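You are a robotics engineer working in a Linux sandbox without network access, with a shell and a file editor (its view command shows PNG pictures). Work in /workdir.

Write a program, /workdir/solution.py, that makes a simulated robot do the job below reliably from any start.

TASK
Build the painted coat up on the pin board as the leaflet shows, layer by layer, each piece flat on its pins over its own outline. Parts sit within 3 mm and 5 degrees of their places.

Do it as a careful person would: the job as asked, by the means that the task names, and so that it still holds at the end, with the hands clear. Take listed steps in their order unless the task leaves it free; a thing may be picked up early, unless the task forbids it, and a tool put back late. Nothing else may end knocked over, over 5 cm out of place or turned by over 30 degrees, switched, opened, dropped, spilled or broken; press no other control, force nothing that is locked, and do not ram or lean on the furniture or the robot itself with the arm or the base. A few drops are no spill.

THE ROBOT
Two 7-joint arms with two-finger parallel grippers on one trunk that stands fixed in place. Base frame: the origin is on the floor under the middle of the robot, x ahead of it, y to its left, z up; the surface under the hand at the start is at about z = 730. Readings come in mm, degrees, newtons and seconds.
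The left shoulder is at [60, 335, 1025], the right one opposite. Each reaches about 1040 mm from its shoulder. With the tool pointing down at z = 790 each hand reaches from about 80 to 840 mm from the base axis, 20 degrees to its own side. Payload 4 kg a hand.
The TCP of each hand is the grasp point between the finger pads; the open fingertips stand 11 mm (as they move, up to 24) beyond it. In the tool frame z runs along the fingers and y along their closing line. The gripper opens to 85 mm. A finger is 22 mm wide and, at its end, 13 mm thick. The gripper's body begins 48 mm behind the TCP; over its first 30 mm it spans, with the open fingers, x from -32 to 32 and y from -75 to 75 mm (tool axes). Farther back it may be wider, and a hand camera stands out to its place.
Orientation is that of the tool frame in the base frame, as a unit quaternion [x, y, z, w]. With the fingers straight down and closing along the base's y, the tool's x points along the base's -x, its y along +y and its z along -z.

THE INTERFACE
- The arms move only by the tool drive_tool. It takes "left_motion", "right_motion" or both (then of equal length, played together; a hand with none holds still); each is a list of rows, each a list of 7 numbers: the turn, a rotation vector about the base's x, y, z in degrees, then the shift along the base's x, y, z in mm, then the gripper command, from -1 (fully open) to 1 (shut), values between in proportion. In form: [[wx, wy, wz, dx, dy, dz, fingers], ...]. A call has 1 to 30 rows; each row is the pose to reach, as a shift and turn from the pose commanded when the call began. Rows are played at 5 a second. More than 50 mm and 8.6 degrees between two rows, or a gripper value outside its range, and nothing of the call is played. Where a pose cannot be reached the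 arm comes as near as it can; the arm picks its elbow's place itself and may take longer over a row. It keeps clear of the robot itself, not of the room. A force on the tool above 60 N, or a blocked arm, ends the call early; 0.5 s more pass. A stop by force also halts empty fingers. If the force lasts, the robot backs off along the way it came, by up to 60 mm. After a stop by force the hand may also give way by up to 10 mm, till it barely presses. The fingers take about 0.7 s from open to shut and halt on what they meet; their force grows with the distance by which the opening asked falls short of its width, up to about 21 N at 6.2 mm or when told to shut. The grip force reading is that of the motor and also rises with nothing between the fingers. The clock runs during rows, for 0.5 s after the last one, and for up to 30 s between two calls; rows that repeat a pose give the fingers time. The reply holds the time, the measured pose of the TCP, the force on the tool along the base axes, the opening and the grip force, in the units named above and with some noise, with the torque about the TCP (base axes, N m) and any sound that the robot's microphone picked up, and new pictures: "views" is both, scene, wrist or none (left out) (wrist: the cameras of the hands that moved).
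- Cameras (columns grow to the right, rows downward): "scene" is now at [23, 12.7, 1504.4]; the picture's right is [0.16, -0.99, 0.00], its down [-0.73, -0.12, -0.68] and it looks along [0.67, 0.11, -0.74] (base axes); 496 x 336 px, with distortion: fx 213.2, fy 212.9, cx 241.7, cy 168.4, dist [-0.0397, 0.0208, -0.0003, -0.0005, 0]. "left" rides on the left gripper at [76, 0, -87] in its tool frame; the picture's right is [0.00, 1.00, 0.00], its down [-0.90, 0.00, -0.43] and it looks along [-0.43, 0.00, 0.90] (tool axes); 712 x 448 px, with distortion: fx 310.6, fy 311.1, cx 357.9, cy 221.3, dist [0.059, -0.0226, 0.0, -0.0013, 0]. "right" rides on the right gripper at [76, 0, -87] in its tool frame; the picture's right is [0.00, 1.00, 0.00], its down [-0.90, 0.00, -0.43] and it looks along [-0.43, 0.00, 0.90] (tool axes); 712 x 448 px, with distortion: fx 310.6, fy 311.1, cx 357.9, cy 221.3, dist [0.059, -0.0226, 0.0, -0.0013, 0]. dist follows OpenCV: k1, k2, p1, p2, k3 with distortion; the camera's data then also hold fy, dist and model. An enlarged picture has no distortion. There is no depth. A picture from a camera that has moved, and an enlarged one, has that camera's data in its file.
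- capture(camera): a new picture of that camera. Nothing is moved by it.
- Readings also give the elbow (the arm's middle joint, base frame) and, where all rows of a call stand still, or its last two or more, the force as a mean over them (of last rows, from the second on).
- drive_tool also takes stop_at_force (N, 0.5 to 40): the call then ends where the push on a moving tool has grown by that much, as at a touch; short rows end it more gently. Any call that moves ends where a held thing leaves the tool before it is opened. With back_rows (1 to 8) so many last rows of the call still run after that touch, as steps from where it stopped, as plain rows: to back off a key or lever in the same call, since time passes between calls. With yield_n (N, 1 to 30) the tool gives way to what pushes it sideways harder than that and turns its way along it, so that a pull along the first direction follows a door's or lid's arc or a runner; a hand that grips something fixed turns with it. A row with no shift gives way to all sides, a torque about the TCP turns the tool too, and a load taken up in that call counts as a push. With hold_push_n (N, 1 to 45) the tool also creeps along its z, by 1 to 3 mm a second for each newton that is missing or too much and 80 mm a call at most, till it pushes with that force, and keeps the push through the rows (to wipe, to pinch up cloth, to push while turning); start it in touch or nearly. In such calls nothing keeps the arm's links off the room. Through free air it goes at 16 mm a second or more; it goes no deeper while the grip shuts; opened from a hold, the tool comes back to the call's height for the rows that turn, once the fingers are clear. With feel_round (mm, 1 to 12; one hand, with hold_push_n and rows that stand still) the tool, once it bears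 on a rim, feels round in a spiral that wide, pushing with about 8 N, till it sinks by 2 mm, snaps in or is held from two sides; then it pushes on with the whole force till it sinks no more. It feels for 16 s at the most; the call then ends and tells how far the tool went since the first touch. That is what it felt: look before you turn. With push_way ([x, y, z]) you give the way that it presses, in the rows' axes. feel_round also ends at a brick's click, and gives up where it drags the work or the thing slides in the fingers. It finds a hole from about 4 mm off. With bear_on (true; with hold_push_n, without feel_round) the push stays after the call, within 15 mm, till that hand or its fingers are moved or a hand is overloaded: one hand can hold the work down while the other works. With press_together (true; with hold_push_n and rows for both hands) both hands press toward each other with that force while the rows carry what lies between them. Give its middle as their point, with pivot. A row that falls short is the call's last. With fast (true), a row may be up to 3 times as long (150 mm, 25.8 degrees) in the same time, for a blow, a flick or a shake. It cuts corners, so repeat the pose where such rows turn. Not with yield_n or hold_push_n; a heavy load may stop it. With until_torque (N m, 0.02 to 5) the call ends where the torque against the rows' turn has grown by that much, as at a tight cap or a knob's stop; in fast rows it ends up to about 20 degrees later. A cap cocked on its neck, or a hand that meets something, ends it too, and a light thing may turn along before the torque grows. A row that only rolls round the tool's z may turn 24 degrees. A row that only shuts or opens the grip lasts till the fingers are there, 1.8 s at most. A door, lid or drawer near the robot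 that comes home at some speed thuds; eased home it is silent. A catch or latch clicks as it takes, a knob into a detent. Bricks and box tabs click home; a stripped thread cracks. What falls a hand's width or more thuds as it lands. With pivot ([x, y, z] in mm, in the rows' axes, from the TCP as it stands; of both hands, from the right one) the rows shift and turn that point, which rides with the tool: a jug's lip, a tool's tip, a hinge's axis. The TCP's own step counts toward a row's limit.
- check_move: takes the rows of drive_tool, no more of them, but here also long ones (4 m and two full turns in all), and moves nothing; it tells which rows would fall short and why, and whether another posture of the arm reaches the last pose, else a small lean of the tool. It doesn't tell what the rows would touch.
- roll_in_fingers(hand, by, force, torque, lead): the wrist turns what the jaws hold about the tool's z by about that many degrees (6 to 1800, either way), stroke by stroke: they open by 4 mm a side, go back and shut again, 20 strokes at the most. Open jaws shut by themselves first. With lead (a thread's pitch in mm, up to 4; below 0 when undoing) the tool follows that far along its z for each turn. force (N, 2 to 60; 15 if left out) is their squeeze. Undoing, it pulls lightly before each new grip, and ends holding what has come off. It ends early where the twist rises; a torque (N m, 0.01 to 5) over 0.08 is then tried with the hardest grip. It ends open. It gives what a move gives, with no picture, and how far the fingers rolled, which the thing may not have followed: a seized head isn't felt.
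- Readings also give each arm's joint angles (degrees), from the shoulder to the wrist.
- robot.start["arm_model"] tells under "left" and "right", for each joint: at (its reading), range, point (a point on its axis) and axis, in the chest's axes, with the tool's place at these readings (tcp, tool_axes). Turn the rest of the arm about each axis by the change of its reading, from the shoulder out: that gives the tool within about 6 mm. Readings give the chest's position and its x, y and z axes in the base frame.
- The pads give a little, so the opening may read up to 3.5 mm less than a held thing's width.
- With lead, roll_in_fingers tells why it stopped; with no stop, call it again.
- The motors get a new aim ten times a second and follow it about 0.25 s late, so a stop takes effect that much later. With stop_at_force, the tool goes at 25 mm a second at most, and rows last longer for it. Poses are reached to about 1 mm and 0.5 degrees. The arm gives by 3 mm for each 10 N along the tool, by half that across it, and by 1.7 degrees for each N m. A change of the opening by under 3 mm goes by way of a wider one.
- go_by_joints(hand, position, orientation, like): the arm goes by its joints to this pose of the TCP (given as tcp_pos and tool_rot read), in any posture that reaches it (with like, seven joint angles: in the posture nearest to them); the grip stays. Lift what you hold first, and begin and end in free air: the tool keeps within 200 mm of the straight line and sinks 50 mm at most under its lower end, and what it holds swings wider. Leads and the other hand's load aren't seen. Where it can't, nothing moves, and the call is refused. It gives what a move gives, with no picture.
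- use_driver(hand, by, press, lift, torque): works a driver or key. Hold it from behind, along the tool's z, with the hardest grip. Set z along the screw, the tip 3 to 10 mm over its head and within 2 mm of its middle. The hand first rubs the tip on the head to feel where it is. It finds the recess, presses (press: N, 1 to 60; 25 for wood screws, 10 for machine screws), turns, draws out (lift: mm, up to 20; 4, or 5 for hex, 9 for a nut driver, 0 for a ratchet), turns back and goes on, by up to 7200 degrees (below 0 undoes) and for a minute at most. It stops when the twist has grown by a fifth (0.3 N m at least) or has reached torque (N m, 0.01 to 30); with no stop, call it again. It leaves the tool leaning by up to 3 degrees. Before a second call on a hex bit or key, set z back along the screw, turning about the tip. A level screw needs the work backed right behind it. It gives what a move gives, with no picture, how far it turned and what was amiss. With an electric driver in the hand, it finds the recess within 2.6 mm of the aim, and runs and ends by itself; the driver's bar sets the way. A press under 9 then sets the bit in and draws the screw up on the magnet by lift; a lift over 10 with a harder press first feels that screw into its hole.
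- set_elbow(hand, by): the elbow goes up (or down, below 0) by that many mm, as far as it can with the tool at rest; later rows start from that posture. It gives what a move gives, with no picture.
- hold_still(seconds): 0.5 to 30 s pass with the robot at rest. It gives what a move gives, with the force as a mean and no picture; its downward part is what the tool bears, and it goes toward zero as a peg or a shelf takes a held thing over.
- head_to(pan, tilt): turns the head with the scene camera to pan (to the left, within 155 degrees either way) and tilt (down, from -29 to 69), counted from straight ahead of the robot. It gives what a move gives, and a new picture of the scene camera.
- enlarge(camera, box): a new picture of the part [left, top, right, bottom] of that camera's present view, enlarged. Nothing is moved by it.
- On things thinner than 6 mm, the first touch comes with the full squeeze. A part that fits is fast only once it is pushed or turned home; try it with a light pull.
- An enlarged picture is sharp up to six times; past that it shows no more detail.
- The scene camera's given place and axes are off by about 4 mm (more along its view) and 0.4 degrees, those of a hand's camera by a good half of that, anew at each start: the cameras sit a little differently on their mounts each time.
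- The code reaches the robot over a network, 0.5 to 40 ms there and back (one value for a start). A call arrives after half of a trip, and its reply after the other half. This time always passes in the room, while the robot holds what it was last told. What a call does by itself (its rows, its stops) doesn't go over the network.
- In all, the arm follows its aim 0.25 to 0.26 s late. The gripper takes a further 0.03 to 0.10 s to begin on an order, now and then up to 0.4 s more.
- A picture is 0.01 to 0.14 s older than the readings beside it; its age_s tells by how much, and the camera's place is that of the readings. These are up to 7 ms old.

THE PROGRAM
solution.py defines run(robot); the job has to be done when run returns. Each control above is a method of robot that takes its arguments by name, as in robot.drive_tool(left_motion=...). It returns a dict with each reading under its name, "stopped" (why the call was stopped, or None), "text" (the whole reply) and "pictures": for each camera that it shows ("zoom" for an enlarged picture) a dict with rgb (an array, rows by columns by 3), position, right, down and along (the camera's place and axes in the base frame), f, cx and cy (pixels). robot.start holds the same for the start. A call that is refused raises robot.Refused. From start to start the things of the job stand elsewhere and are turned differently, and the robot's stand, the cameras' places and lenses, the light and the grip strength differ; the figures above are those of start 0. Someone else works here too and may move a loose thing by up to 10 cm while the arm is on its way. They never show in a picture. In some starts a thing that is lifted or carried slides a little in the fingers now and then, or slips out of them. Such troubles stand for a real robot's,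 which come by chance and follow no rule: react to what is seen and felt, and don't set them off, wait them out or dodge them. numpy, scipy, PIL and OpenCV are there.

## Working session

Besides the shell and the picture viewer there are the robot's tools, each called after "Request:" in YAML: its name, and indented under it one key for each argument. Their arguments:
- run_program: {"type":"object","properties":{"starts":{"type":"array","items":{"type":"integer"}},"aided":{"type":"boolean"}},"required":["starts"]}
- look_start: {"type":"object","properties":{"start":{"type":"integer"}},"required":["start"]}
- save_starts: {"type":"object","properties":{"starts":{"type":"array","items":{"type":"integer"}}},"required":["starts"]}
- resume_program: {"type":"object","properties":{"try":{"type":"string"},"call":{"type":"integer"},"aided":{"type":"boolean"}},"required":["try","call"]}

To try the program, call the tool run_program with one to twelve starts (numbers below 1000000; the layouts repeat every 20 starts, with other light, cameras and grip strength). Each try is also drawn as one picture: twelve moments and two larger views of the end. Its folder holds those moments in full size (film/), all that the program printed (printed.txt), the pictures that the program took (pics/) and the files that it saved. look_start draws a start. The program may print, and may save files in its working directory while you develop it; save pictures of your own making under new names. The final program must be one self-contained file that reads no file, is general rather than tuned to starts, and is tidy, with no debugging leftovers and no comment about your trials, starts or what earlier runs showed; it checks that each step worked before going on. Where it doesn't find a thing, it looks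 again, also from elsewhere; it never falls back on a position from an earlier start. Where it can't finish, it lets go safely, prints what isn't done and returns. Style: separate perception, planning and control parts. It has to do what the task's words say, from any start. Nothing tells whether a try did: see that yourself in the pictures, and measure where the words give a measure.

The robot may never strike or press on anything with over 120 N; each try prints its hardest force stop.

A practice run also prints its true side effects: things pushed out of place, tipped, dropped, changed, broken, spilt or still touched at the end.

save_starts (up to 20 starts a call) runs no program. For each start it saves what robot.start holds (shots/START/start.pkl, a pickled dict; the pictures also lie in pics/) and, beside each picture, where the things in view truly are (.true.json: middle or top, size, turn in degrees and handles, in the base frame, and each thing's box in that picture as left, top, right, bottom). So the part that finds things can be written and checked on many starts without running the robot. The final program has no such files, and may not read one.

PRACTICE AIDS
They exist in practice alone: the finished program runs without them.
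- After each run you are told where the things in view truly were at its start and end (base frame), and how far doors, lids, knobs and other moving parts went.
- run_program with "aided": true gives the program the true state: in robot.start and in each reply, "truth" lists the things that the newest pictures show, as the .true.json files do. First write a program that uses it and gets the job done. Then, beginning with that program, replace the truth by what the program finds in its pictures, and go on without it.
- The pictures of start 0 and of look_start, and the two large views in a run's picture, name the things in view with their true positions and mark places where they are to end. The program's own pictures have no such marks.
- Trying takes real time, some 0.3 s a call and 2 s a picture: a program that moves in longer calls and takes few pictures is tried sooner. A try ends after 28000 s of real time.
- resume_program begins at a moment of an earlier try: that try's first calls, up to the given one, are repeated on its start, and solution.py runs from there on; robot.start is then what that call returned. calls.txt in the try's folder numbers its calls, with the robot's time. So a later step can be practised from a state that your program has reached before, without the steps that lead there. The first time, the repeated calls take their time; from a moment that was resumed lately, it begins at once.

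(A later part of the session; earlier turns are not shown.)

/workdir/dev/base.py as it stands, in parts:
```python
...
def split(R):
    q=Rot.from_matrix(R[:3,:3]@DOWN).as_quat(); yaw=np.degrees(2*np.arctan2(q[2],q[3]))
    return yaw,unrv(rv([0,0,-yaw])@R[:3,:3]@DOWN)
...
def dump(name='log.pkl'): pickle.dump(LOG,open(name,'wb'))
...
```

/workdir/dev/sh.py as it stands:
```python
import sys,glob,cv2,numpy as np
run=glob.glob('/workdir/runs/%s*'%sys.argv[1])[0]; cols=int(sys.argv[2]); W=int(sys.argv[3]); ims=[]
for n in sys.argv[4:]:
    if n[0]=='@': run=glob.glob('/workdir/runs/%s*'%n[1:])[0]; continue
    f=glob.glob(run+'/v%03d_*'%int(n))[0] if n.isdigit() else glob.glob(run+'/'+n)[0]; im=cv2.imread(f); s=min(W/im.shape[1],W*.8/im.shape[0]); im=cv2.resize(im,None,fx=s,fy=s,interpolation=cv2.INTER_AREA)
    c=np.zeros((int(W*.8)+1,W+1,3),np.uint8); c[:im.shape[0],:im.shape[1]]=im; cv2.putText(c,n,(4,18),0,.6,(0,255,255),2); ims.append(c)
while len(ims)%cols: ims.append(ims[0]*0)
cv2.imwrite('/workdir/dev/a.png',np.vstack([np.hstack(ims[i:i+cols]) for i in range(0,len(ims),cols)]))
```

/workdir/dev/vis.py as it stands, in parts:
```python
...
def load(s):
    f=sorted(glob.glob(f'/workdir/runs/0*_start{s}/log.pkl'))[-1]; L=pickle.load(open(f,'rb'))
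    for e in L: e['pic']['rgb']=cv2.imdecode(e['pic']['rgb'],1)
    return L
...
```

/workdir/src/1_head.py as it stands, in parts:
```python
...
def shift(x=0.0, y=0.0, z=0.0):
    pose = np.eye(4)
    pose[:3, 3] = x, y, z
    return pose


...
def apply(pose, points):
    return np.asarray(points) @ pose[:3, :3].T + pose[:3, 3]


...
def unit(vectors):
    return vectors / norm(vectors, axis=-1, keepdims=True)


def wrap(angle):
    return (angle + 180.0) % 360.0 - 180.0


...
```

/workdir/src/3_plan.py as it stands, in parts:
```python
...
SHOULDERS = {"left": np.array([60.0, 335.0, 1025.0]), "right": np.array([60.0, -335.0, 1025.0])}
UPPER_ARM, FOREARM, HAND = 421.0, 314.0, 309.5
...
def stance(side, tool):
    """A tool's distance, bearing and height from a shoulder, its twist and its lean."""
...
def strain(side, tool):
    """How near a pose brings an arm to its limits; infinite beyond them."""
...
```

```bash
cd /workdir && for r in 20 23; do grep -v "steadied\|marks\|sink\|probe\|hue" runs/029_start$r/log.txt | cut -c1-200 | awk '/flipped/{f=1} f' | head -34; done; ls -la runs/029*/*.pkl
```

```text
[46] TROUBLE left sleeve flipped for a test 
[46] ===== left sleeve 1
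[52] survey {'underlayer': 0.95, 'brown skirt panel': 0.93, 'right sleeve': 0.92, 'chestnut skirt panel': 0.9, 'bodice': 0.9, 'collar': 0.88, 'belt ties': 0.69, 'belt': 0.63}
[54] scan by brushwork [540.83  29.48 737.21] 0 [540.83  29.48 746.21] 0.0
[54] scan [540.83  29.48 737.21] [array([ 469., -166.,  746.]), array([484.,  63., 758.]), array([512.,  40., 758.]), array([448.,  49., 758.]), array([487.,  42., 758.])]
[65]       body 8 [(np.float64(0.21165163367426224), np.float64(0.7934344822933157)), (np.float64(0.15615769951156355), np.float64(0.7981801247472315)), (np.float64(0.13986332421304046), np.float64(0.
[65]    body #2 left sleeve EDGE1 q 0.21 seen 0.82 [ 450.44 -175.66  746.76] tilt 39.4 [ 468.83 -165.77  746.21]
[65]    body #3 left sleeve EDGE1 q 0.21 seen 0.82 [ 450.44 -175.66  746.76] tilt 39.4 [ 468.83 -165.77  746.21]
[65]    body #4 left sleeve EDGE1 q 0.21 seen 0.82 [ 450.44 -175.66  746.76] tilt 39.4 [ 468.83 -165.77  746.21]
[65]    body #5 left sleeve EDGE1 q 0.21 seen 0.82 [ 450.44 -175.66  746.76] tilt 39.4 [ 468.83 -165.77  746.21]
[75]       body 13 [(np.float64(0.2809319279561382), np.float64(0.24686602565254423)), (np.float64(0.2315681796756605), np.float64(-0.07057603272765618))]
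[75]    body #6 left sleeve EDGE0 q 0.28 seen 0.94 [499.1   69.72 765.18] tilt 15.0 [483.54  62.87 758.2 ]
[75]    body #7 left sleeve EDGE0 q 0.28 seen 0.94 [499.1   69.72 765.18] tilt 15.0 [483.54  62.87 758.2 ]
[75]    body #8 left sleeve EDGE0 q 0.28 seen 0.94 [499.1   69.72 765.18] tilt 15.0 [483.54  62.87 758.2 ]
[75]    body #9 left sleeve EDGE0 q 0.28 seen 0.94 [499.1   69.72 765.18] tilt 15.0 [483.54  62.87 758.2 ]
[83]       body 12 [(np.float64(0.10955329124365959), np.float64(-1.5331586283842524)), (np.float64(0.1324983561832949), np.float64(-1.3762283045110992)), (np.float64(0.20485385975288528), np.float64(
[83]    body #10 left sleeve EDGE1 q 0.20 seen 0.98 [452.78  68.33 768.11] tilt 39.0 [511.75  40.46 758.2 ]
[83]    body #11 left sleeve EDGE1 q 0.20 seen 0.98 [452.78  68.33 768.11] tilt 39.0 [511.75  40.46 758.2 ]
[83]    body #12 left sleeve EDGE1 q 0.20 seen 0.98 [452.78  68.33 768.11] tilt 39.0 [511.75  40.46 758.2 ]
[83]    body #13 left sleeve EDGE1 q 0.20 seen 0.98 [452.78  68.33 768.11] tilt 39.0 [511.75  40.46 758.2 ]
[85] scan by brushwork [540.89 209.48 737.21] 0 [540.89 209.48 746.21] 0.0
[85] scan [540.89 209.48 737.21] [array([486.,  63., 758.])]
[88] scan by brushwork [ 540.76 -150.52  737.2 ] 0 [ 540.76 -150.52  746.21] 0.0
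[88] scan [ 540.76 -150.52  737.2 ] [array([ 480., -180.,  746.]), array([484.,  51., 758.])]
[97]       body 11 [(np.float64(0.2076567923307085), np.float64(0.7489912171938983)), (np.float64(0.17142613854660704), np.float64(0.745200881809275)), (np.float64(0.11867569908296134), np.float64(0.9
[97]    body #14 left sleeve EDGE0 q 0.21 seen 0.81 [ 475.81 -149.73  750.81] tilt 39.0 [ 479.93 -180.27  746.21]
[97]    body #15 left sleeve EDGE0 q 0.21 seen 0.81 [ 475.81 -149.73  750.81] tilt 39.0 [ 479.93 -180.27  746.21]
[97]    body #16 left sleeve EDGE0 q 0.21 seen 0.81 [ 475.81 -149.73  750.81] tilt 39.0 [ 479.93 -180.27  746.21]
[97]    body #17 left sleeve EDGE0 q 0.21 seen 0.81 [ 475.81 -149.73  750.81] tilt 39.0 [ 479.93 -180.27  746.21]
[100] scan by brushwork [690.83  29.42 737.21] 0 [690.83  29.42 746.21] 0.0
[100] scan [690.83  29.42 737.21] [array([507.,  62., 758.]), array([ 479., -162.,  746.]), array([508.,  42., 758.]), array([ 502., -179.,  746.])]
[108]       body 12 [(np.float64(0.24001828053618862), np.float64(0.02928580504398734)), (np.float64(0.24677739761971385), np.float64(-0.055481742694953484)), (np.float64(0.27318601605645165), np.floa
[108]    body #18 left sleeve EDGE0 q 0.24 seen 1.00 [474.26  61.16 760.75] tilt 43.0 [507.44  62.13 758.2 ]
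[108]    body #19 left sleeve EDGE0 q 0.24 seen 1.00 [474.26  61.16 760.75] tilt 43.0 [507.44  62.13 758.2 ]
[44] TROUBLE left sleeve flipped for a test 
[44] ===== left sleeve 1
[51] survey {'right sleeve': 0.94, 'underlayer': 0.93, 'brown skirt panel': 0.9, 'chestnut skirt panel': 0.89, 'collar': 0.86, 'bodice': 0.83, 'belt': 0.67, 'belt ties': 0.58}
[53] scan by brushwork [591.59 -20.54 737.74] 0 [591.59 -20.54 746.74] 0.0
[53] scan [591.59 -20.54 737.74] [array([ 484., -194.,  747.]), array([ 455., -186.,  747.]), array([562.,  14., 759.])]
[62]       body 12 [(np.float64(0.11200395286575573), np.float64(0.8258883422938516)), (np.float64(0.16548725257476335), np.float64(0.8215635693348038)), (np.float64(0.06717483645637452), np.float64(1
[62]    body #2 left sleeve EDGE0 q 0.17 seen 0.80 [ 543.03 -205.39  751.49] tilt 43.2 [ 483.95 -194.45  746.74]
[62]    body #3 left sleeve EDGE0 q 0.17 seen 0.80 [ 543.03 -205.39  751.49] tilt 43.2 [ 483.95 -194.45  746.74]
[62]    body #4 left sleeve EDGE0 q 0.17 seen 0.80 [ 543.03 -205.39  751.49] tilt 43.2 [ 483.95 -194.45  746.74]
[62]    body #5 left sleeve EDGE0 q 0.17 seen 0.80 [ 543.03 -205.39  751.49] tilt 43.2 [ 483.95 -194.45  746.74]
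[71]       body 12 [(np.float64(0.14888467243726086), np.float64(-0.41257327925994774)), (np.float64(0.12642341520380124), np.float64(-0.6206263511657948)), (np.float64(0.11516613673926479), np.float6
[71]    body #6 left sleeve EDGE0 q 0.19 seen 0.70 [ 358.11 -163.36  772.43] tilt 22.5 [ 454.9  -186.5   746.74]
[71]    body #7 left sleeve EDGE0 q 0.19 seen 0.70 [ 358.11 -163.36  772.43] tilt 22.5 [ 454.9  -186.5   746.74]
[71]    body #8 left sleeve EDGE0 q 0.19 seen 0.70 [ 358.11 -163.36  772.43] tilt 22.5 [ 454.9  -186.5   746.74]
[71]    body #9 left sleeve EDGE0 q 0.19 seen 0.70 [ 358.11 -163.36  772.43] tilt 22.5 [ 454.9  -186.5   746.74]
[79]       body 15 [(np.float64(0.10712760017193593), np.float64(-0.9499410923124422)), (np.float64(0.1984443020289505), np.float64(0.48836466404241313)), (np.float64(0.11440327208030664), np.float64(
[79]    body #10 left sleeve EDGE0 q 0.20 seen 0.87 [505.49   2.05 780.61] tilt 29.8 [561.9   13.5  758.74]
[79]    body #11 left sleeve EDGE0 q 0.20 seen 0.87 [505.49   2.05 780.61] tilt 29.8 [561.9   13.5  758.74]
[79]    body #12 left sleeve EDGE0 q 0.20 seen 0.87 [505.49   2.05 780.61] tilt 29.8 [561.9   13.5  758.74]
[79]    body #13 left sleeve EDGE0 q 0.20 seen 0.87 [505.49   2.05 780.61] tilt 29.8 [561.9   13.5  758.74]
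[82] scan by brushwork [591.38 159.46 737.74] 0 [591.38 159.46 746.74] 0.0
[82] scan [591.38 159.46 737.74] [array([536.,  13., 759.])]
[91]       body 14 [(np.float64(0.10228103690460807), np.float64(-0.7660125078337272)), (np.float64(0.07954904469917637), np.float64(-0.30062646724114817)), (np.float64(0.09162975914804893), np.float6
[91]    body #14 left sleeve EDGE0 q 0.11 seen 0.66 [645.77  24.83 772.44] tilt 30.8 [536.27  13.35 758.74]
[91]    body #15 left sleeve EDGE0 q 0.11 seen 0.66 [645.77  24.83 772.44] tilt 30.8 [536.27  13.35 758.74]
[91]    body #16 left sleeve EDGE0 q 0.11 seen 0.66 [645.77  24.83 772.44] tilt 30.8 [536.27  13.35 758.74]
[91]    body #17 left sleeve EDGE0 q 0.11 seen 0.66 [645.77  24.83 772.44] tilt 30.8 [536.27  13.35 758.74]
[93] scan by brushwork [ 591.8  -200.54  737.75] 0 [ 591.8  -200.54  746.74] 0.0
[93] scan [ 591.8  -200.54  737.75] [array([ 509., -207.,  747.]), array([541.,   0., 759.]), array([493.,  -3., 759.])]
[101]       body 9 [(np.float64(0.17739576922031913), np.float64(0.816432793067262)), (np.float64(0.22766890985110308), np.float64(0.8706281843813524)), (np.float64(0.14546780604974896), np.float64(-0
[101]    body #18 left sleeve BACK q 0.23 seen 0.89 [ 484.47 -195.42  735.49] tilt 41.7 [ 508.98 -207.32  746.74]
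[101]    body #19 left sleeve BACK q 0.23 seen 0.89 [ 484.47 -195.42  735.49] tilt 41.7 [ 508.98 -207.32  746.74]
[101]    body #20 left sleeve BACK q 0.23 seen 0.89 [ 484.47 -195.42  735.49] tilt 41.7 [ 508.98 -207.32  746.74]
[101]    body #21 left sleeve BACK q 0.23 seen 0.89 [ 484.47 -195.42  735.49] tilt 41.7 [ 508.98 -207.32  746.74]
-rw-r--r-- 1 agent agent  84843785 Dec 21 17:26 runs/029_start20/rec.pkl
-rw-r--r-- 1 agent agent  58978372 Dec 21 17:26 runs/029_start20/views.pkl
-rw-r--r-- 1 agent agent  91985668 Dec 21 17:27 runs/029_start23/rec.pkl
-rw-r--r-- 1 agent agent  66367506 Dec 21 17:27 runs/029_start23/views.pkl
-rw-r--r-- 1 agent agent  74414087 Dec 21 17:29 runs/029_start29/rec.pkl
-rw-r--r-- 1 agent agent  49701331 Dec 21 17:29 runs/029_start29/views.pkl
-rw-r--r-- 1 agent agent 102498318 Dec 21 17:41 runs/029_start32/rec.pkl
-rw-r--r-- 1 agent agent  79167035 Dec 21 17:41 runs/029_start32/views.pkl
```

```bash
cd /workdir && python dev/sh.py 029_start20 4 400 2 3 14 6 @029_start23 2 3 18 19; for r in 29 32; do grep -v "steadied\|marks\|sink\|probe\|hue" runs/029_start$r/log.txt | cut -c1-170 | grep "=====\|body #.*[048] \|lay_down\|TROUBLE\|pressed\|slide\|ASKEW\|placed\|review\|stopped" | awk '!(/review/ && NR%3)' | head -120; done
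```

```text
[0] ===== board 0
[28] ===== left sleeve 0
[37] TROUBLE left sleeve the right arm did not get where it was sent 
[37] ===== left sleeve 1
[73]    placed #10 left sleeve q 0.93 seen 1.00 [-41.53  20.65   8.57] tilt 0.3 [ 0.2  -0.12 -0.43  0.06  0.3   0.06] 0.66
[73] ===== right sleeve 0
[95] ASKEW right sleeve [ 3.48  0.95 11.63 -0.02 -0.11 -0.17]
[97] TROUBLE right sleeve askew for a test 
[97] ===== right sleeve 1
[106]    placed #21 right sleeve q 0.89 seen 1.00 [41.29 15.73  7.87] tilt 1.1 [-0.15 -0.24 -1.13 -1.03  0.31  0.34] 2.43
[106] ===== underlayer 0
[139]    placed #30 underlayer q 0.92 seen 1.00 [-0.82 -4.03 16.42] tilt 0.4 [-0.21 -0.05 -1.58 -0.37  0.2   0.2 ] 2.39
[139] ===== bodice 0
[152] lay_down [388.   230.56 738.27] [337.06 -15.69 800.97 135.88  33.32  34.4 ] slant 80.0 drop -0.0
[157] TROUBLE bodice flipped for a test 
[157] ===== bodice 1
[178]    body #32 bodice EDGE1 q 0.20 seen 0.69 [306.95 118.99 784.06] tilt 18.5 [304.43 126.56 759.27]
[178]    body #33 bodice EDGE1 q 0.20 seen 0.69 [306.95 118.99 784.06] tilt 18.5 [304.43 126.56 759.27]
[178]    body #34 bodice EDGE1 q 0.20 seen 0.69 [306.95 118.99 784.06] tilt 18.5 [304.43 126.56 759.27]
[178]    body #35 bodice EDGE1 q 0.20 seen 0.69 [306.95 118.99 784.06] tilt 18.5 [304.43 126.56 759.27]
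[189]    body #36 bodice EDGE0 q 0.20 seen 1.00 [376.6  246.73 753.07] tilt 24.3 [376.09 255.36 747.27]
[189]    body #37 bodice EDGE0 q 0.20 seen 1.00 [376.6  246.73 753.07] tilt 24.3 [376.09 255.36 747.27]
[189]    body #38 bodice EDGE0 q 0.20 seen 1.00 [376.6  246.73 753.07] tilt 24.3 [376.09 255.36 747.27]
[189]    body #39 bodice EDGE0 q 0.20 seen 1.00 [376.6  246.73 753.07] tilt 24.3 [376.09 255.36 747.27]
[206] TROUBLE bodice it was not found 
[206] ===== bodice 2
[224]    body #40 bodice BACK q 0.85 seen 1.00 [400.13 236.   747.35] tilt 1.2 [396.51 235.71 747.27]
[224]    body #41 bodice BACK q 0.85 seen 1.00 [400.13 236.   747.35] tilt 1.2 [396.51 235.71 747.27]
[224]    body #42 bodice BACK q 0.85 seen 1.00 [400.13 236.   747.35] tilt 1.2 [396.51 235.71 747.27]
[224]    body #43 bodice BACK q 0.85 seen 1.00 [400.13 236.   747.35] tilt 1.2 [396.51 235.71 747.27]
[229] lay_down [388.   230.56 738.27] [352.77 -19.38 799.39 109.56 -51.7  -18.54] slant 80.0 drop -0.0
[231] stopped stopped in row 17 (left hand): the force on the tool changed by as much as was asked; the  [0.8, -0.4, 0.1] [392.53 217.34 801.02]
[234] ===== bodice 3
[265]    placed #52 bodice q 0.91 seen 1.00 [-2.1  43.55 27.77] tilt 0.9 [0.05 0.59 0.77 0.39 0.83 0.02] 1.52
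[265] ===== collar 0
[290] ASKEW collar [ 1.48  0.82 12.68 -0.03 -0.1   0.21]
[292] TROUBLE collar askew for a test 
[292] ===== collar 1
[301]    placed #62 collar q 0.97 seen 0.85 [ 7.23 89.16 26.38] tilt 1.0 [-0.41 -0.13 -0.62  0.32 -0.96  0.17] 0.98
[301] ===== chestnut skirt panel 0
[333] ASKEW chestnut skirt panel [ 2.82 -1.1  12.97  0.02  0.23  3.07]
[335] TROUBLE chestnut skirt panel askew for a test 
[335] ===== chestnut skirt panel 1
[368]    placed #78 chestnut skirt panel q 0.89 seen 0.95 [-23.09 -35.96  26.96] tilt 1.0 [-0.05  0.1  -0.04  1.04  0.04 -0.24] 1.25
[368] ===== look-over 0
[379]    review #84 chestnut skirt panel q 0.78 seen 0.94 [-22.91 -35.99  27.18] tilt 0.1 0.38
[379]    review #87 collar q 0.86 seen 0.70 [ 7.87 88.73 26.74] tilt 0.7 0.82
[379]    review #90 bodice q 0.80 seen 0.87 [-2.18 43.33 27.15] tilt 0.7 0.65
[379]    review #93 underlayer q 0.88 seen 0.37 [-0.65 -3.76 17.22] tilt 0.2 1.09
[379]    review #96 right sleeve q 0.90 seen 0.53 [41.55 15.7   8.34] tilt 0.7 1.23
[379]    review #99 left sleeve q 0.91 seen 0.50 [-41.16  21.01   8.02] tilt 0.5 1.55
[379] ===== brown skirt panel 0
[391] lay_down [340.12 256.32 738.26] [284.92 -19.23 843.26  79.29 -47.14   9.33] slant 80.0 drop -0.0
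[393] stopped stopped in row 17 (left hand): the force on the tool changed by as much as was asked; the  [-1.1, -0.7, 0.3] [328.93 240.44 845.82]
[396] TROUBLE brown skirt panel flipped for a test 
[396] ===== brown skirt panel 1
[413]    body #101 brown skirt panel BACK q 0.82 seen 0.92 [334.81 267.95 747.87] tilt 4.8 [317.44 236.26 747.27]
[413]    body #102 brown skirt panel BACK q 0.82 seen 0.92 [334.81 267.95 747.87] tilt 4.8 [317.44 236.26 747.27]
[413]    body #103 brown skirt panel BACK q 0.82 seen 0.92 [334.81 267.95 747.87] tilt 4.8 [317.44 236.26 747.27]
[413]    body #104 brown skirt panel BACK q 0.82 seen 0.92 [334.81 267.95 747.87] tilt 4.8 [317.44 236.26 747.27]
[421] lay_down [290.41 -43.72 738.26] [474.69 -53.37 777.38  53.43  38.65 -28.56] slant 80.0 drop 0.0
[427] ===== brown skirt panel 2
[457] ASKEW brown skirt panel [ 2.27  0.36 14.3  -0.13 -0.27  2.33]
[459] ===== look-over 0
[470]    review #116 brown skirt panel q 0.62 seen 0.87 [ 22.09 -37.56  33.14] tilt 7.1 13.75
[470]    review #119 chestnut skirt panel q 0.72 seen 0.81 [-22.97 -36.01  26.73] tilt 0.2 0.52
[470]    review #122 collar q 0.85 seen 0.69 [ 8.   88.93 26.37] tilt 0.6 0.94
[470]    review #125 bodice q 0.80 seen 0.78 [-2.13 43.47 26.75] tilt 0.9 0.98
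[470]    review #128 underlayer q 0.83 seen 0.14 [-0.61 -3.81 16.84] tilt 0.5 1.67
[470]    review #131 right sleeve q 0.93 seen 0.48 [41.66 15.77  7.95] tilt 0.6 1.67
[470]    review #134 left sleeve q 0.93 seen 0.51 [-41.19  21.11   7.79] tilt 0.6 1.86
[470] ===== brown skirt panel 0
[500]    placed #144 brown skirt panel q 0.81 seen 0.79 [ 19.57 -38.73  26.12] tilt 0.2 [ 0.24  0.04 -0.88 -0.16  0.16 -0.07] 1.13
[500] ===== belt 0
[509] lay_down [364.93 -44.1  738.26] [422.95  42.98 765.49 287.26  62.56  19.19] slant 70.0 drop 2.61
[515] TROUBLE belt flipped for a test 
[515] ===== belt 1
[536]    body #147 belt BACK q 0.67 seen 0.99 [366.44 -45.13 747.73] tilt 7.1 [384.61 -52.56 747.27]
[536]    body #148 belt BACK q 0.67 seen 0.99 [366.44 -45.13 747.73] tilt 7.1 [384.61 -52.56 747.27]
[536]    body #149 belt BACK q 0.67 seen 0.99 [366.44 -45.13 747.73] tilt 7.1 [384.61 -52.56 747.27]
[536]    body #150 belt BACK q 0.67 seen 0.99 [366.44 -45.13 747.73] tilt 7.1 [384.61 -52.56 747.27]
[541] lay_down [315.48 -43.19 738.26] [381.87  49.88 768.13 130.22 -49.62 -42.4 ] slant 70.0 drop -0.0
[542] TROUBLE belt the right arm did not get where it was sent 
[542] ===== belt 2
[543] lay_down [315.48 -43.19 738.26] [381.87  49.88 768.13 130.22 -49.62 -42.4 ] slant 70.0 drop -0.0
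[544] TROUBLE belt the right arm did not get where it was sent 
[544] ===== belt 3
[545] lay_down [315.48 -43.19 738.26] [381.87  49.88 768.13 130.22 -49.62 -42.4 ] slant 70.0 drop -0.0
[546] TROUBLE belt the right arm did not get where it was sent 
[546] ===== belt 4
[547] lay_down [315.48 -43.19 738.26] [381.87  49.88 768.13 130.22 -49.62 -42.4 ] slant 70.0 drop -0.0
[548] TROUBLE belt the right arm did not get where it was sent 
[548] ===== belt 5
[549] lay_down [315.48 -43.19 738.26] [381.87  49.88 768.13 130.22 -49.62 -42.4 ] slant 70.0 drop -0.0
[550] TROUBLE belt the right arm did not get where it was sent 
[550] ===== belt 6
[551] lay_down [315.48 -43.19 738.26] [381.87  49.88 768.13 130.22 -49.62 -42.4 ] slant 70.0 drop -0.0
[552] TROUBLE belt the right arm did not get where it was sent 
[552] ===== belt 7
[553] lay_down [315.48 -43.19 738.26] [381.87  49.88 768.13 130.22 -49.62 -42.4 ] slant 70.0 drop -0.0
[554] TROUBLE belt the right arm did not get where it was sent 
[554] ===== belt 8
[555] lay_down [315.48 -43.19 738.26] [381.87  49.88 768.13 130.22 -49.62 -42.4 ] slant 70.0 drop -0.0
[556] TROUBLE belt the right arm did not get where it was sent 
[556] ===== belt 9
[557] lay_down [315.48 -43.19 738.26] [381.87  49.88 768.13 130.22 -49.62 -42.4 ] slant 70.0 drop -0.0
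[558] TROUBLE belt the right arm did not get where it was sent 
[558] ===== belt 10
[559] lay_down [315.48 -43.19 738.26] [381.87  49.88 768.13 130.22 -49.62 -42.4 ] slant 70.0 drop -0.0
[560] TROUBLE belt the right arm did not get where it was sent 
[560] ===== belt 11
[561] lay_down [315.48 -43.19 738.26] [381.87  49.88 768.13 130.22 -49.62 -42.4 ] slant 70.0 drop -0.0
[562] TROUBLE belt the right arm did not get where it was sent 
[562] ===== belt 12
[563] lay_down [315.48 -43.19 738.26] [381.87  49.88 768.13 130.22 -49.62 -42.4 ] slant 70.0 drop -0.0
[564] TROUBLE belt the right arm did not get where it was sent 
[564] ===== belt 13
[565] lay_down [315.48 -43.19 738.26] [381.87  49.88 768.13 130.22 -49.62 -42.4 ] slant 70.0 drop -0.0
[566] TROUBLE belt the right arm did not get where it was sent 
[566] ===== hands 0
[0] ===== board 0
[28] ===== left sleeve 0
[40] lay_down [591.13 230.25 736.52] [551.84 -14.48 812.12 104.67 -46.36 -12.15] slant 80.0 drop 0.0
[46] TROUBLE left sleeve flipped for a test 
[46] ===== left sleeve 1
[62]    body #3 left sleeve EDGE1 q 0.14 seen 1.00 [428.75  10.03 765.3 ] tilt 41.5 [455.68  12.43 757.51]
[62]    body #4 left sleeve EDGE1 q 0.14 seen 1.00 [428.75  10.03 765.3 ] tilt 41.5 [455.68  12.43 757.51]
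[62]    body #5 left sleeve EDGE1 q 0.14 seen 1.00 [428.75  10.03 765.3 ] tilt 41.5 [455.68  12.43 757.51]
[62]    body #6 left sleeve EDGE1 q 0.14 seen 1.00 [428.75  10.03 765.3 ] tilt 41.5 [455.68  12.43 757.51]
[70]    body #8 left sleeve EDGE1 q 0.19 seen 0.99 [442.39  10.83 768.81] tilt 46.9 [451.11  -7.51 757.51]
[70]    body #10 left sleeve EDGE1 q 0.19 seen 0.99 [442.39  10.83 768.81] tilt 46.9 [451.11  -7.51 757.51]
[78]    body #11 left sleeve EDGE0 q 0.25 seen 0.42 [306.4  109.28 790.46] tilt 42.6 [399.44  18.72 757.51]
[78]    body #12 left sleeve EDGE0 q 0.25 seen 0.42 [306.4  109.28 790.46] tilt 42.6 [399.44  18.72 757.51]
[78]    body #13 left sleeve EDGE0 q 0.25 seen 0.42 [306.4  109.28 790.46] tilt 42.6 [399.44  18.72 757.51]
[78]    body #14 left sleeve EDGE0 q 0.25 seen 0.42 [306.4  109.28 790.46] tilt 42.6 [399.44  18.72 757.51]
[89]    body #15 left sleeve BACK q 0.50 seen 0.97 [579.2  213.71 741.98] tilt 22.1 [574.89 221.77 745.52]
[89]    body #16 left sleeve BACK q 0.50 seen 0.97 [579.2  213.71 741.98] tilt 22.1 [574.89 221.77 745.52]
[89]    body #17 left sleeve BACK q 0.50 seen 0.97 [579.2  213.71 741.98] tilt 22.1 [574.89 221.77 745.52]
[89]    body #18 left sleeve BACK q 0.50 seen 0.97 [579.2  213.71 741.98] tilt 22.1 [574.89 221.77 745.52]
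[98]    body #19 left sleeve EDGE0 q 0.17 seen 1.00 [435.51  10.2  771.08] tilt 40.6 [434.95  13.21 757.51]
[98]    body #20 left sleeve EDGE0 q 0.17 seen 1.00 [435.51  10.2  771.08] tilt 40.6 [434.95  13.21 757.51]
[98]    body #21 left sleeve EDGE0 q 0.17 seen 1.00 [435.51  10.2  771.08] tilt 40.6 [434.95  13.21 757.51]
[98]    body #22 left sleeve EDGE0 q 0.17 seen 1.00 [435.51  10.2  771.08] tilt 40.6 [434.95  13.21 757.51]
[107]    body #23 left sleeve BACK q 0.82 seen 0.75 [579.61 214.42 746.15] tilt 1.2 [598.58 159.62 745.52]
[107]    body #24 left sleeve BACK q 0.82 seen 0.75 [579.61 214.42 746.15] tilt 1.2 [598.58 159.62 745.52]
[107]    body #25 left sleeve BACK q 0.82 seen 0.75 [579.61 214.42 746.15] tilt 1.2 [598.58 159.62 745.52]
[107]    body #26 left sleeve BACK q 0.82 seen 0.75 [579.61 214.42 746.15] tilt 1.2 [598.58 159.62 745.52]
[113] lay_down [591.05 255.25 736.52] [540.34 -12.2  812.2  282.39 -46.89 -10.2 ] slant 80.0 drop -0.0
[119] ===== left sleeve 2
[150]    placed #36 left sleeve q 0.91 seen 1.00 [-41.71  20.71   8.59] tilt 0.6 [ 0.02 -0.06 -0.41  0.47 -0.44 -0.07] 1.03
[150] ===== right sleeve 0
[169] ASKEW right sleeve [ 3.62  1.03 11.8  -0.04  0.01  0.16]
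[171] TROUBLE right sleeve askew for a test 
[171] ===== right sleeve 1
[182] ===== right sleeve 2
[192] ===== right sleeve 3
[220]    placed #57 right sleeve q 0.90 seen 1.00 [41.23 15.93  7.19] tilt 0.2 [-0.2  -0.04 -1.81 -0.24 -0.01  0.04] 2.12
[220] ===== look-over 0
[230]    review #61 right sleeve q 0.78 seen 1.00 [41.02 16.15  7.81] tilt 0.1 1.34
[230]    review #64 left sleeve q 0.80 seen 1.00 [-41.65  20.89   8.15] tilt 0.4 1.31
[230] ===== underlayer 0
[260]    placed #75 underlayer q 0.93 seen 1.00 [-0.21 -4.01 16.07] tilt 0.6 [ 0.4  -0.03 -1.93 -0.53 -0.15 -0.19] 2.98
[260] ===== bodice 0
[272] lay_down [489.28 155.29 736.52] [480.5  -25.43 779.54 295.5  -43.32 -20.8 ] slant 80.0 drop -0.0
[278] TROUBLE bodice flipped for a test 
[278] ===== bodice 1
[295]    body #77 bodice BACK q 0.90 seen 0.84 [502.95 145.57 746.  ] tilt 0.5 [494.66 122.12 745.51]
[295]    body #78 bodice BACK q 0.90 seen 0.84 [502.95 145.57 746.  ] tilt 0.5 [494.66 122.12 745.51]
[295]    body #79 bodice BACK q 0.90 seen 0.84 [502.95 145.57 746.  ] tilt 0.5 [494.66 122.12 745.51]
[295]    body #80 bodice BACK q 0.90 seen 0.84 [502.95 145.57 746.  ] tilt 0.5 [494.66 122.12 745.51]
[300] lay_down [439.34 105.23 736.51] [461.25 -28.48 779.17  58.55  40.92 -25.15] slant 79.99 drop 0.0
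[305] ===== bodice 2
[336]    placed #89 bodice q 0.92 seen 1.00 [-2.24 43.3  27.48] tilt 0.7 [-0.09  0.34  0.48  0.18  0.67 -0.15] 1.12
[336] ===== collar 0
[355] ASKEW collar [ 2.86  0.87 12.9  -0.24  0.05 -0.15]
[357] TROUBLE collar askew for a test 
[357] ===== collar 1
[386]    placed #105 collar q 0.99 seen 1.00 [ 7.91 88.97 25.44] tilt 0.1 [ 0.26 -0.32 -1.56  0.   -0.09 -0.06] 1.64
[386] ===== look-over 0
[396]    review #111 collar q 0.80 seen 0.91 [ 7.65 88.97 27.17] tilt 1.6 0.56
[396]    review #114 bodice q 0.78 seen 0.99 [-2.19 43.04 27.07] tilt 0.8 0.44
[396]    review #117 underlayer q 0.86 seen 0.63 [-0.32 -3.95 16.92] tilt 0.8 2.06
[396]    review #120 right sleeve q 0.87 seen 0.51 [41.13 16.2   7.55] tilt 0.8 1.95
[396]    review #123 left sleeve q 0.91 seen 0.54 [-41.53  20.92   8.01] tilt 1.2 1.96
[396] ===== chestnut skirt panel 0
[426] ASKEW chestnut skirt panel [ 2.51 -0.25 13.28  0.16 -0.21  3.24]
[428] TROUBLE chestnut skirt panel askew for a test 
[428] ===== chestnut skirt panel 1
[462]    placed #139 chestnut skirt panel q 0.82 seen 1.00 [-23.18 -35.97  27.52] tilt 0.8 [-0.15  0.1   0.52  0.84 -0.03 -0.08] 1.53
[462] ===== look-over 0
[472]    review #145 chestnut skirt panel q 0.78 seen 0.90 [-23.34 -35.76  27.09] tilt 0.9 1.3
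[472]    review #148 collar q 0.80 seen 0.87 [ 7.64 88.98 26.96] tilt 1.5 0.49
[472]    review #151 bodice q 0.81 seen 0.86 [-2.2  43.07 26.79] tilt 0.5 0.52
[472]    review #154 underlayer q 0.87 seen 0.44 [-0.36 -3.99 16.76] tilt 0.9 2.26
[472]    review #157 right sleeve q 0.90 seen 0.52 [41.14 16.16  7.47] tilt 0.3 1.79
[472]    review #160 left sleeve q 0.90 seen 0.50 [-41.52  20.87   8.  ] tilt 1.2 1.89
[472] ===== brown skirt panel 0
[483] stopped stopped in row 10 (left hand): the held thing left the tool; the commanded pose is now the [0.7, -0.5, 0.9] [ 470.54 -152.67  812.5 ]
[483] TROUBLE brown skirt panel it slipped out of the fingers 
[483] ===== brown skirt panel 1
[521] ASKEW brown skirt panel [ 2.17  0.88 13.71  0.08 -0.05  2.57]
[523] ===== look-over 0
[534]    review #174 brown skirt panel q 0.65 seen 0.95 [ 23.03 -37.54  34.08] tilt 9.2 15.83
[534]    review #177 chestnut skirt panel q 0.71 seen 0.77 [-23.35 -35.81  26.81] tilt 0.7 1.03
[534]    review #180 collar q 0.85 seen 0.88 [ 7.59 88.99 27.11] tilt 1.7 0.53
[534]    review #183 bodice q 0.79 seen 0.77 [-2.18 43.11 27.11] tilt 0.4 0.38
[534]    review #186 underlayer q 0.90 seen 0.14 [-0.56 -4.02 16.76] tilt 0.3 1.66
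[534]    review #189 right sleeve q 0.88 seen 0.47 [41.08 16.07  7.65] tilt 0.6 1.9
[534]    review #192 left sleeve q 0.93 seen 0.50 [-41.49  20.95   8.14] tilt 0.9 1.36
[534] ===== brown skirt panel 0
[566]    placed #201 brown skirt panel q 0.87 seen 1.00 [ 19.42 -38.71  26.58] tilt 0.4 [ 0.08  0.05 -0.42  0.37  0.22 -0.33] 0.94
[566] ===== belt 0
[575] lay_down [466.56 105.43 736.5 ] [598.61  47.78 763.72 102.21 -56.95 -12.18] slant 69.99 drop 0.0
[580] TROUBLE belt flipped for a test 
[580] ===== belt 1
[602]    body #205 belt BACK q 0.94 seen 1.00 [466.13 105.65 746.03] tilt 0.5 [465.67 105.52 745.51]
[602]    body #206 belt BACK q 0.94 seen 1.00 [466.13 105.65 746.03] tilt 0.5 [465.67 105.52 745.51]
[602]    body #207 belt BACK q 0.94 seen 1.00 [466.13 105.65 746.03] tilt 0.5 [465.67 105.52 745.51]
[602]    body #208 belt BACK q 0.94 seen 1.00 [466.13 105.65 746.03] tilt 0.5 [465.67 105.52 745.51]
[609] lay_down [ 490.57 -163.31  736.52] [460.9   21.14 763.02 248.97  60.45 -23.48] slant 70.0 drop -0.0
[614] ===== belt 2
[646]    placed #217 belt q 0.95 seen 1.00 [ 0.31 24.81 35.75] tilt 0.5 [ 0.42  0.16 -0.25 -0.36 -0.31  0.2 ] 0.62
[646] ===== look-over 0
[656]    review #221 belt q 0.88 seen 1.00 [ 0.3  24.85 36.77] tilt 0.8 1.02
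[656]    review #224 brown skirt panel q 0.57 seen 0.92 [ 19.35 -38.54  27.1 ] tilt 0.8 1.24
[656]    review #227 chestnut skirt panel q 0.75 seen 0.70 [-23.41 -35.78  26.86] tilt 0.5 0.83
[656]    review #230 collar q 0.84 seen 0.84 [ 7.56 88.98 27.12] tilt 1.7 0.58
[656]    review #233 bodice q 0.82 seen 0.71 [-2.26 43.17 27.14] tilt 0.2 0.41
[656]    review #236 underlayer q 0.88 seen 0.13 [-0.58 -4.   16.62] tilt 0.4 1.97
[656]    review #239 right sleeve q 0.87 seen 0.50 [40.99 16.13  7.69] tilt 0.9 1.96
[656]    review #242 left sleeve q 0.93 seen 0.50 [-41.5   21.     8.04] tilt 1.1 1.53
[656] ===== belt ties 0
[666] lay_down [ 491.2  -143.93  736.52] [476.01  22.96 759.65  67.07  41.43 -17.8 ] slant 90.0 drop 13.05
[671] TROUBLE belt ties flipped for a test 
[671] ===== belt ties 1
[692] lay_down [ 466.25 -144.28  736.51] [452.04  23.79 756.79 246.16  -0.05  -0.16] slant 0.01 drop -0.01
[697] ===== belt ties 2
[725]    placed #257 belt ties q 0.82 seen 0.91 [-13.58 -18.62  36.28] tilt 0.7 [-0.06  0.09  0.28  0.55  0.4   0.12] 0.73
[725] ===== look-over 0
[735]    review #262 belt ties q 0.69 seen 0.96 [-13.61 -18.52  36.34] tilt 0.4 0.61
```

View /workdir/dev/a.png

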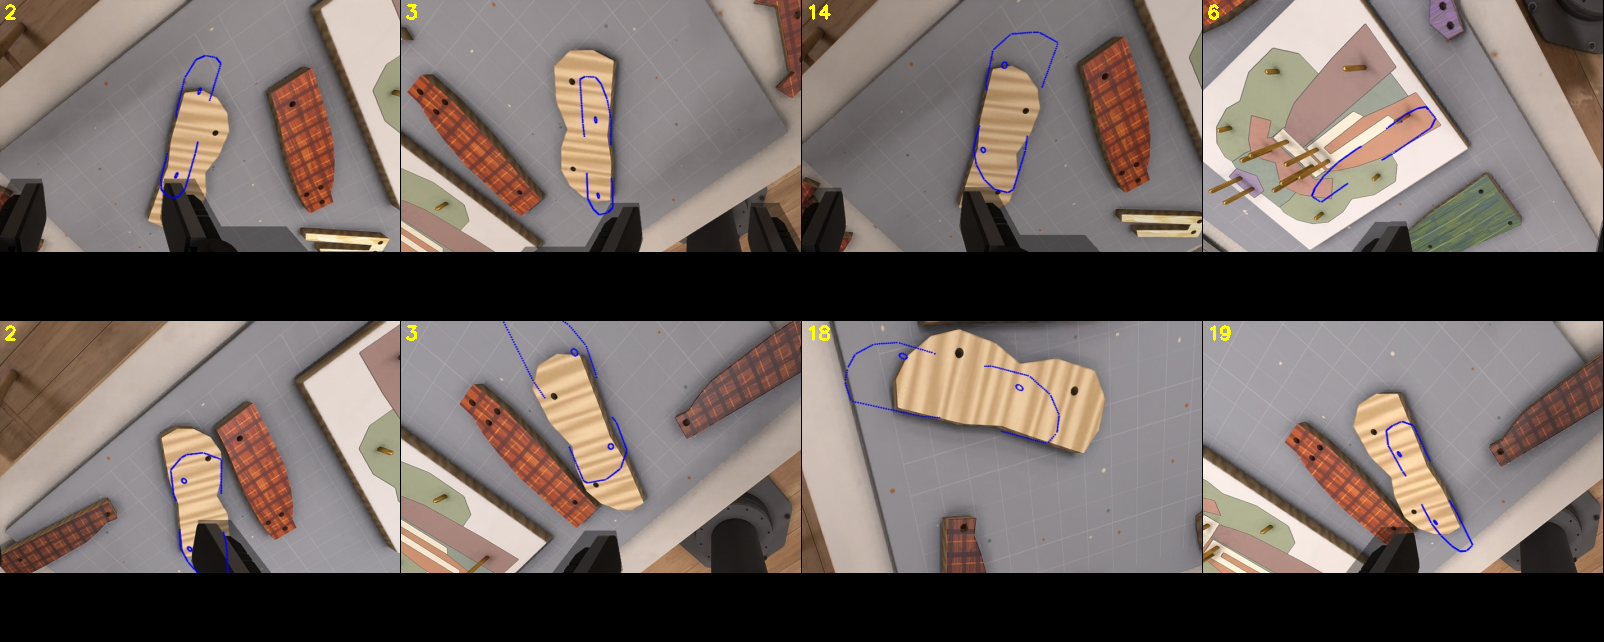

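```bash
cd /workdir/dev && cat > t40.py <<'EOF'
from ld import *
rows=[]
for f in sorted(glob.glob('/workdir/runs/02[349]*/rec.pkl')):
    st,R=pickle.load(open(f,'rb'))
    for n,k,e in R:
        if n=='drive_tool':
            side='left' if 'left_motion' in k else 'right'
            T=shift(*e[side+'_tcp_pos']); T[:3,:3]=Rotation.from_quat(e[side+'_tool_rot']).as_matrix()
            rows.append((side,T,np.array(e[side+'_joint angles']),np.array(e[side+'_elbow']),'out of reach' in e['text'],f.split('/')[-2]))
pickle.dump(rows,open('joints.pkl','wb'))
for s in ('left','right'): print([ (j['range']) for j in st['arm_model'][s]['joints']] if 'joints' in st['arm_model'][s] else st['arm_model'][s])
print(len(rows))
EOF
python t40.py
cat > t41.py <<'EOF'
from ld import *
rows=pickle.load(open('joints.pkl','rb'))
def model(side,tool):
    wrist = apply(tool, (0.0, 0.0, -HAND)) - SHOULDERS[side]; span=norm(wrist)
    outward = wrist / span
    upward = np.array([0.0, 0.0, 1.0]) - outward[2] * outward
    along = (UPPER_ARM ** 2 + span ** 2 - FOREARM ** 2) / (2 * span)
    elbow = along * outward + np.sqrt(max(UPPER_ARM ** 2 - along ** 2,0)) * upward / norm(upward)
    fore=unit(wrist-elbow); z=tool[:3,2]
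    bend=np.degrees(np.arccos(fore@z)); hinge=unit(np.cross(fore,z)); eh=unit(np.cross(elbow,wrist))
    j5=np.degrees(np.arctan2(np.cross(eh,hinge)@fore,eh@hinge)); j7=np.degrees(np.arctan2(hinge@tool[:3,0],-hinge@tool[:3,1]))
    return j5,bend,j7,elbow+SHOULDERS[side]
out=[]
for side,T,J,E,short,run in rows:
    m=model(side,T); s=stance(side,T); sg=1 if side=='left' else -1
    out.append([sg,*J[4:]*[sg,1,sg],*m[:3],wrap(180-s[3]),*s[4:],norm(E-m[3]),short,strain(side,T),s[0]])
out=np.array(out); big=np.hypot(out[:,8],out[:,9])>30
print('sg J5 J6 J7 | m5 m6 m7 | twist leanx leany elbowerr short strain dist')
print(out[big][::12][:50].round(0)); print(out[out[:,11]>0][:8].round(0)); print(out[out[:,11]>0][-3:].round(0))
for nm,sel in (('small',~big),('big',big)):
    o=out[sel]; print(nm,len(o),[np.percentile(abs(wrap(o[:,1+k]-sg*o[:,4+k])),[50,90,99]) for k,sg in ((0,1),(0,-1),(1,1),(2,1),(2,-1))],np.percentile(abs(wrap(o[:,3]-o[:,7])),[50,90,99]))
EOF
python t41.py
```

```text
{'at': [-25.38, 41.05, -73.11, 86.7, 39.45, 81.51, 130.36], 'range': [[-175.0, 175.0], [-126.0, 126.0], [-175.0, 175.0], [2.0, 145.0], [-175.0, 175.0], [-117.0, 117.0], [-175.0, 175.0]], 'point': [[60.0, 330.0, -128.4], [57.7, 334.9, 0.0], [179.8, 399.8, 158.7], [301.2, 455.4, 321.3], [431.5, 294.8, 294.7], [499.3, 214.9, 279.1], [499.3, 214.7, 111.7]], 'axis': [[0.0, 0.0, -1.0], [-0.4286, 0.9035, 0.0], [0.5933, 0.2815, 0.7542], [0.5275, 0.5718, -0.6284], [0.6412, -0.7531, -0.147], [0.7614, 0.6483, 0.0002], [0.0006, -0.0004, -1.0]], 'slides': [False, False, False, False, False, False, False], 'tcp': [499.4, 214.7, -30.4], 'tool_axes': [[-1.0, -0.0009, -0.0006], [-0.0009, 1.0, -0.0004], [0.0006, -0.0004, -1.0]]}
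{'at': [-4.87, 33.04, -41.57, 81.52, 22.14, 73.75, 141.75], 'range': [[-175.0, 175.0], [-126.0, 126.0], [-175.0, 175.0], [2.0, 145.0], [-175.0, 175.0], [-117.0, 117.0], [-175.0, 175.0]], 'point': [[60.0, -330.0, -128.4], [59.5, -335.4, 0.0], [173.3, -351.4, 176.4], [284.4, -356.1, 355.0], [438.4, -227.1, 299.0], [518.2, -164.0, 269.4], [518.1, -163.9, 102.0]], 'axis': [[0.0, 0.0, 1.0], [0.0848, 0.9964, 0.0], [-0.5432, 0.0463, -0.8383], [-0.4908, 0.7926, 0.3618], [-0.7539, -0.5945, 0.2797], [-0.6192, 0.7852, 0.0], [-0.0002, -0.0001, 1.0]], 'slides': [False, False, False, False, False, False, False], 'tcp': [518.1, -163.9, -40.1], 'tool_axes': [[-1.0, -0.0002, -0.0002], [-0.0002, 1.0, 0.0001], [0.0002, 0.0001, -1.0]]}
1412
sg J5 J6 J7 | m5 m6 m7 | twist leanx leany elbowerr short strain dist
[[  -1.  -74.   24.   84.  -62.   18.  -76.   14.  -13.  -38.   39.    0.    0.  712.]
 [   1.  -24.   27.  114.  -75.   61. -155.   57.  -51.  -28.  235.    0.    0.  486.]
 [  -1.  -67.   45.   95.  -62.   43.  -93.   35.  -31.  -34.   18.    1.    0.  759.]
 [   1.   26.   91.   10.   19.   88.  -18.   44.   33.   35.   52.    0.    0.  337.]
 [   1.  -34.   32.  144.  -65.   57. -174.   70.  -52.  -19.  183.    0.    0.  353.]
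 [   1.  -21.   58.  146.  -35.   65. -162.  100.  -47.    9.   91.    0.    0.  286.]
 [   1.   86.   39.   15.   88.   47.  -15.  127.   38.  -29.   40.    0.    0.  476.]
 [  -1.  -26.   83. -106.   40.   90.  158. -108.   62.   19.  279.    0.    0.  423.]
 [  -1.  -95.  117.  176.  -93.   49. -179.   52.  -35.  -34.  362.    1.    1.  392.]
 [  -1.  -96.  118.  175.  -92.   52. -178.   50.  -38.  -35.  350.    1.    0.  397.]
 [  -1.  -96.  118.  175.  -91.   54. -177.   49.  -40.  -36.  336.    1.    0.  400.]
 [   1.  -11.   52.   84.  -52.   68. -113.   58.  -47.  -11.  170.    0.    0.  534.]
 [   1.  -30.   58.  -57.  -51.   69.   43.  -97.  -46.  -11.   96.    0.    0.  540.]
 [   1.   15.   21.   58.  -77.   42. -116.   41.  -34.  -39.  196.    0.    0.  755.]
 [   1.   21.   53.   87.  -52.   69. -145.   82.  -51.   -7.  287.    0.    0.  486.]
 [   1.   57.   41. -126.   73.   54.  134.  -56.   43.  -29.   72.    0.    0.  638.]
 [  -1.  -41.   71.  127.  -56.   80. -134.   81.  -58.   -9.   53.    0.    0.  593.]
 [  -1.  -20.   44.  -90.   63.   72.  161.  -74.   62.  -18.  342.    0.    0.  447.]]
[[  -1.  -67.   45.   95.  -62.   43.  -93.   35.  -31.  -34.   18.    1.    0.  759.]
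 [  -1.  -96.  117.  176.  -94.   47. -179.   52.  -34.  -34.  361.    1.    1.  391.]
 [  -1.  -95.  117.  176.  -93.   49. -179.   52.  -35.  -34.  362.    1.    1.  392.]
 [  -1.  -95.  118.  176.  -92.   49. -178.   52.  -36.  -34.  357.    1.    0.  393.]
 [  -1.  -96.  118.  175.  -93.   49. -179.   51.  -36.  -35.  357.    1.    1.  394.]
 [  -1.  -96.  118.  175.  -92.   50. -177.   51.  -37.  -34.  356.    1.    0.  395.]
 [  -1.  -96.  118.  175.  -92.   51. -178.   51.  -37.  -35.  350.    1.    0.  396.]
 [  -1.  -95.  118.  175.  -91.   51. -177.   51.  -38.  -35.  351.    1.    0.  396.]]
[[  -1.  -96.  118.  175.  -91.   54. -177.   49.  -40.  -36.  337.    1.    0.  400.]
 [  -1.  -96.  118.  175.  -90.   55. -177.   49.  -41.  -36.  336.    1.    0.  401.]
 [  -1.  -96.  117.  175.  -90.   55. -177.   49.  -41.  -36.  330.    1.    0.  401.]]
small 1201 [array([20.01, 50.09, 72.18]), array([19.57, 50.2 , 63.56]), array([ 1.81, 15.26, 30.63]), array([ 90.97, 171.75, 179.48]), array([16.39, 40.47, 73.56])] [14.64 38.29 61.18]
big 211 [array([ 15.99,  73.15, 121.46]), array([ 95.91, 172.7 , 174.44]), array([13.73, 64.94, 68.83]), array([ 76.4 , 135.76, 174.06]), array([ 12.17,  60.76, 101.56])] [ 53.14 124.15 125.94]
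```

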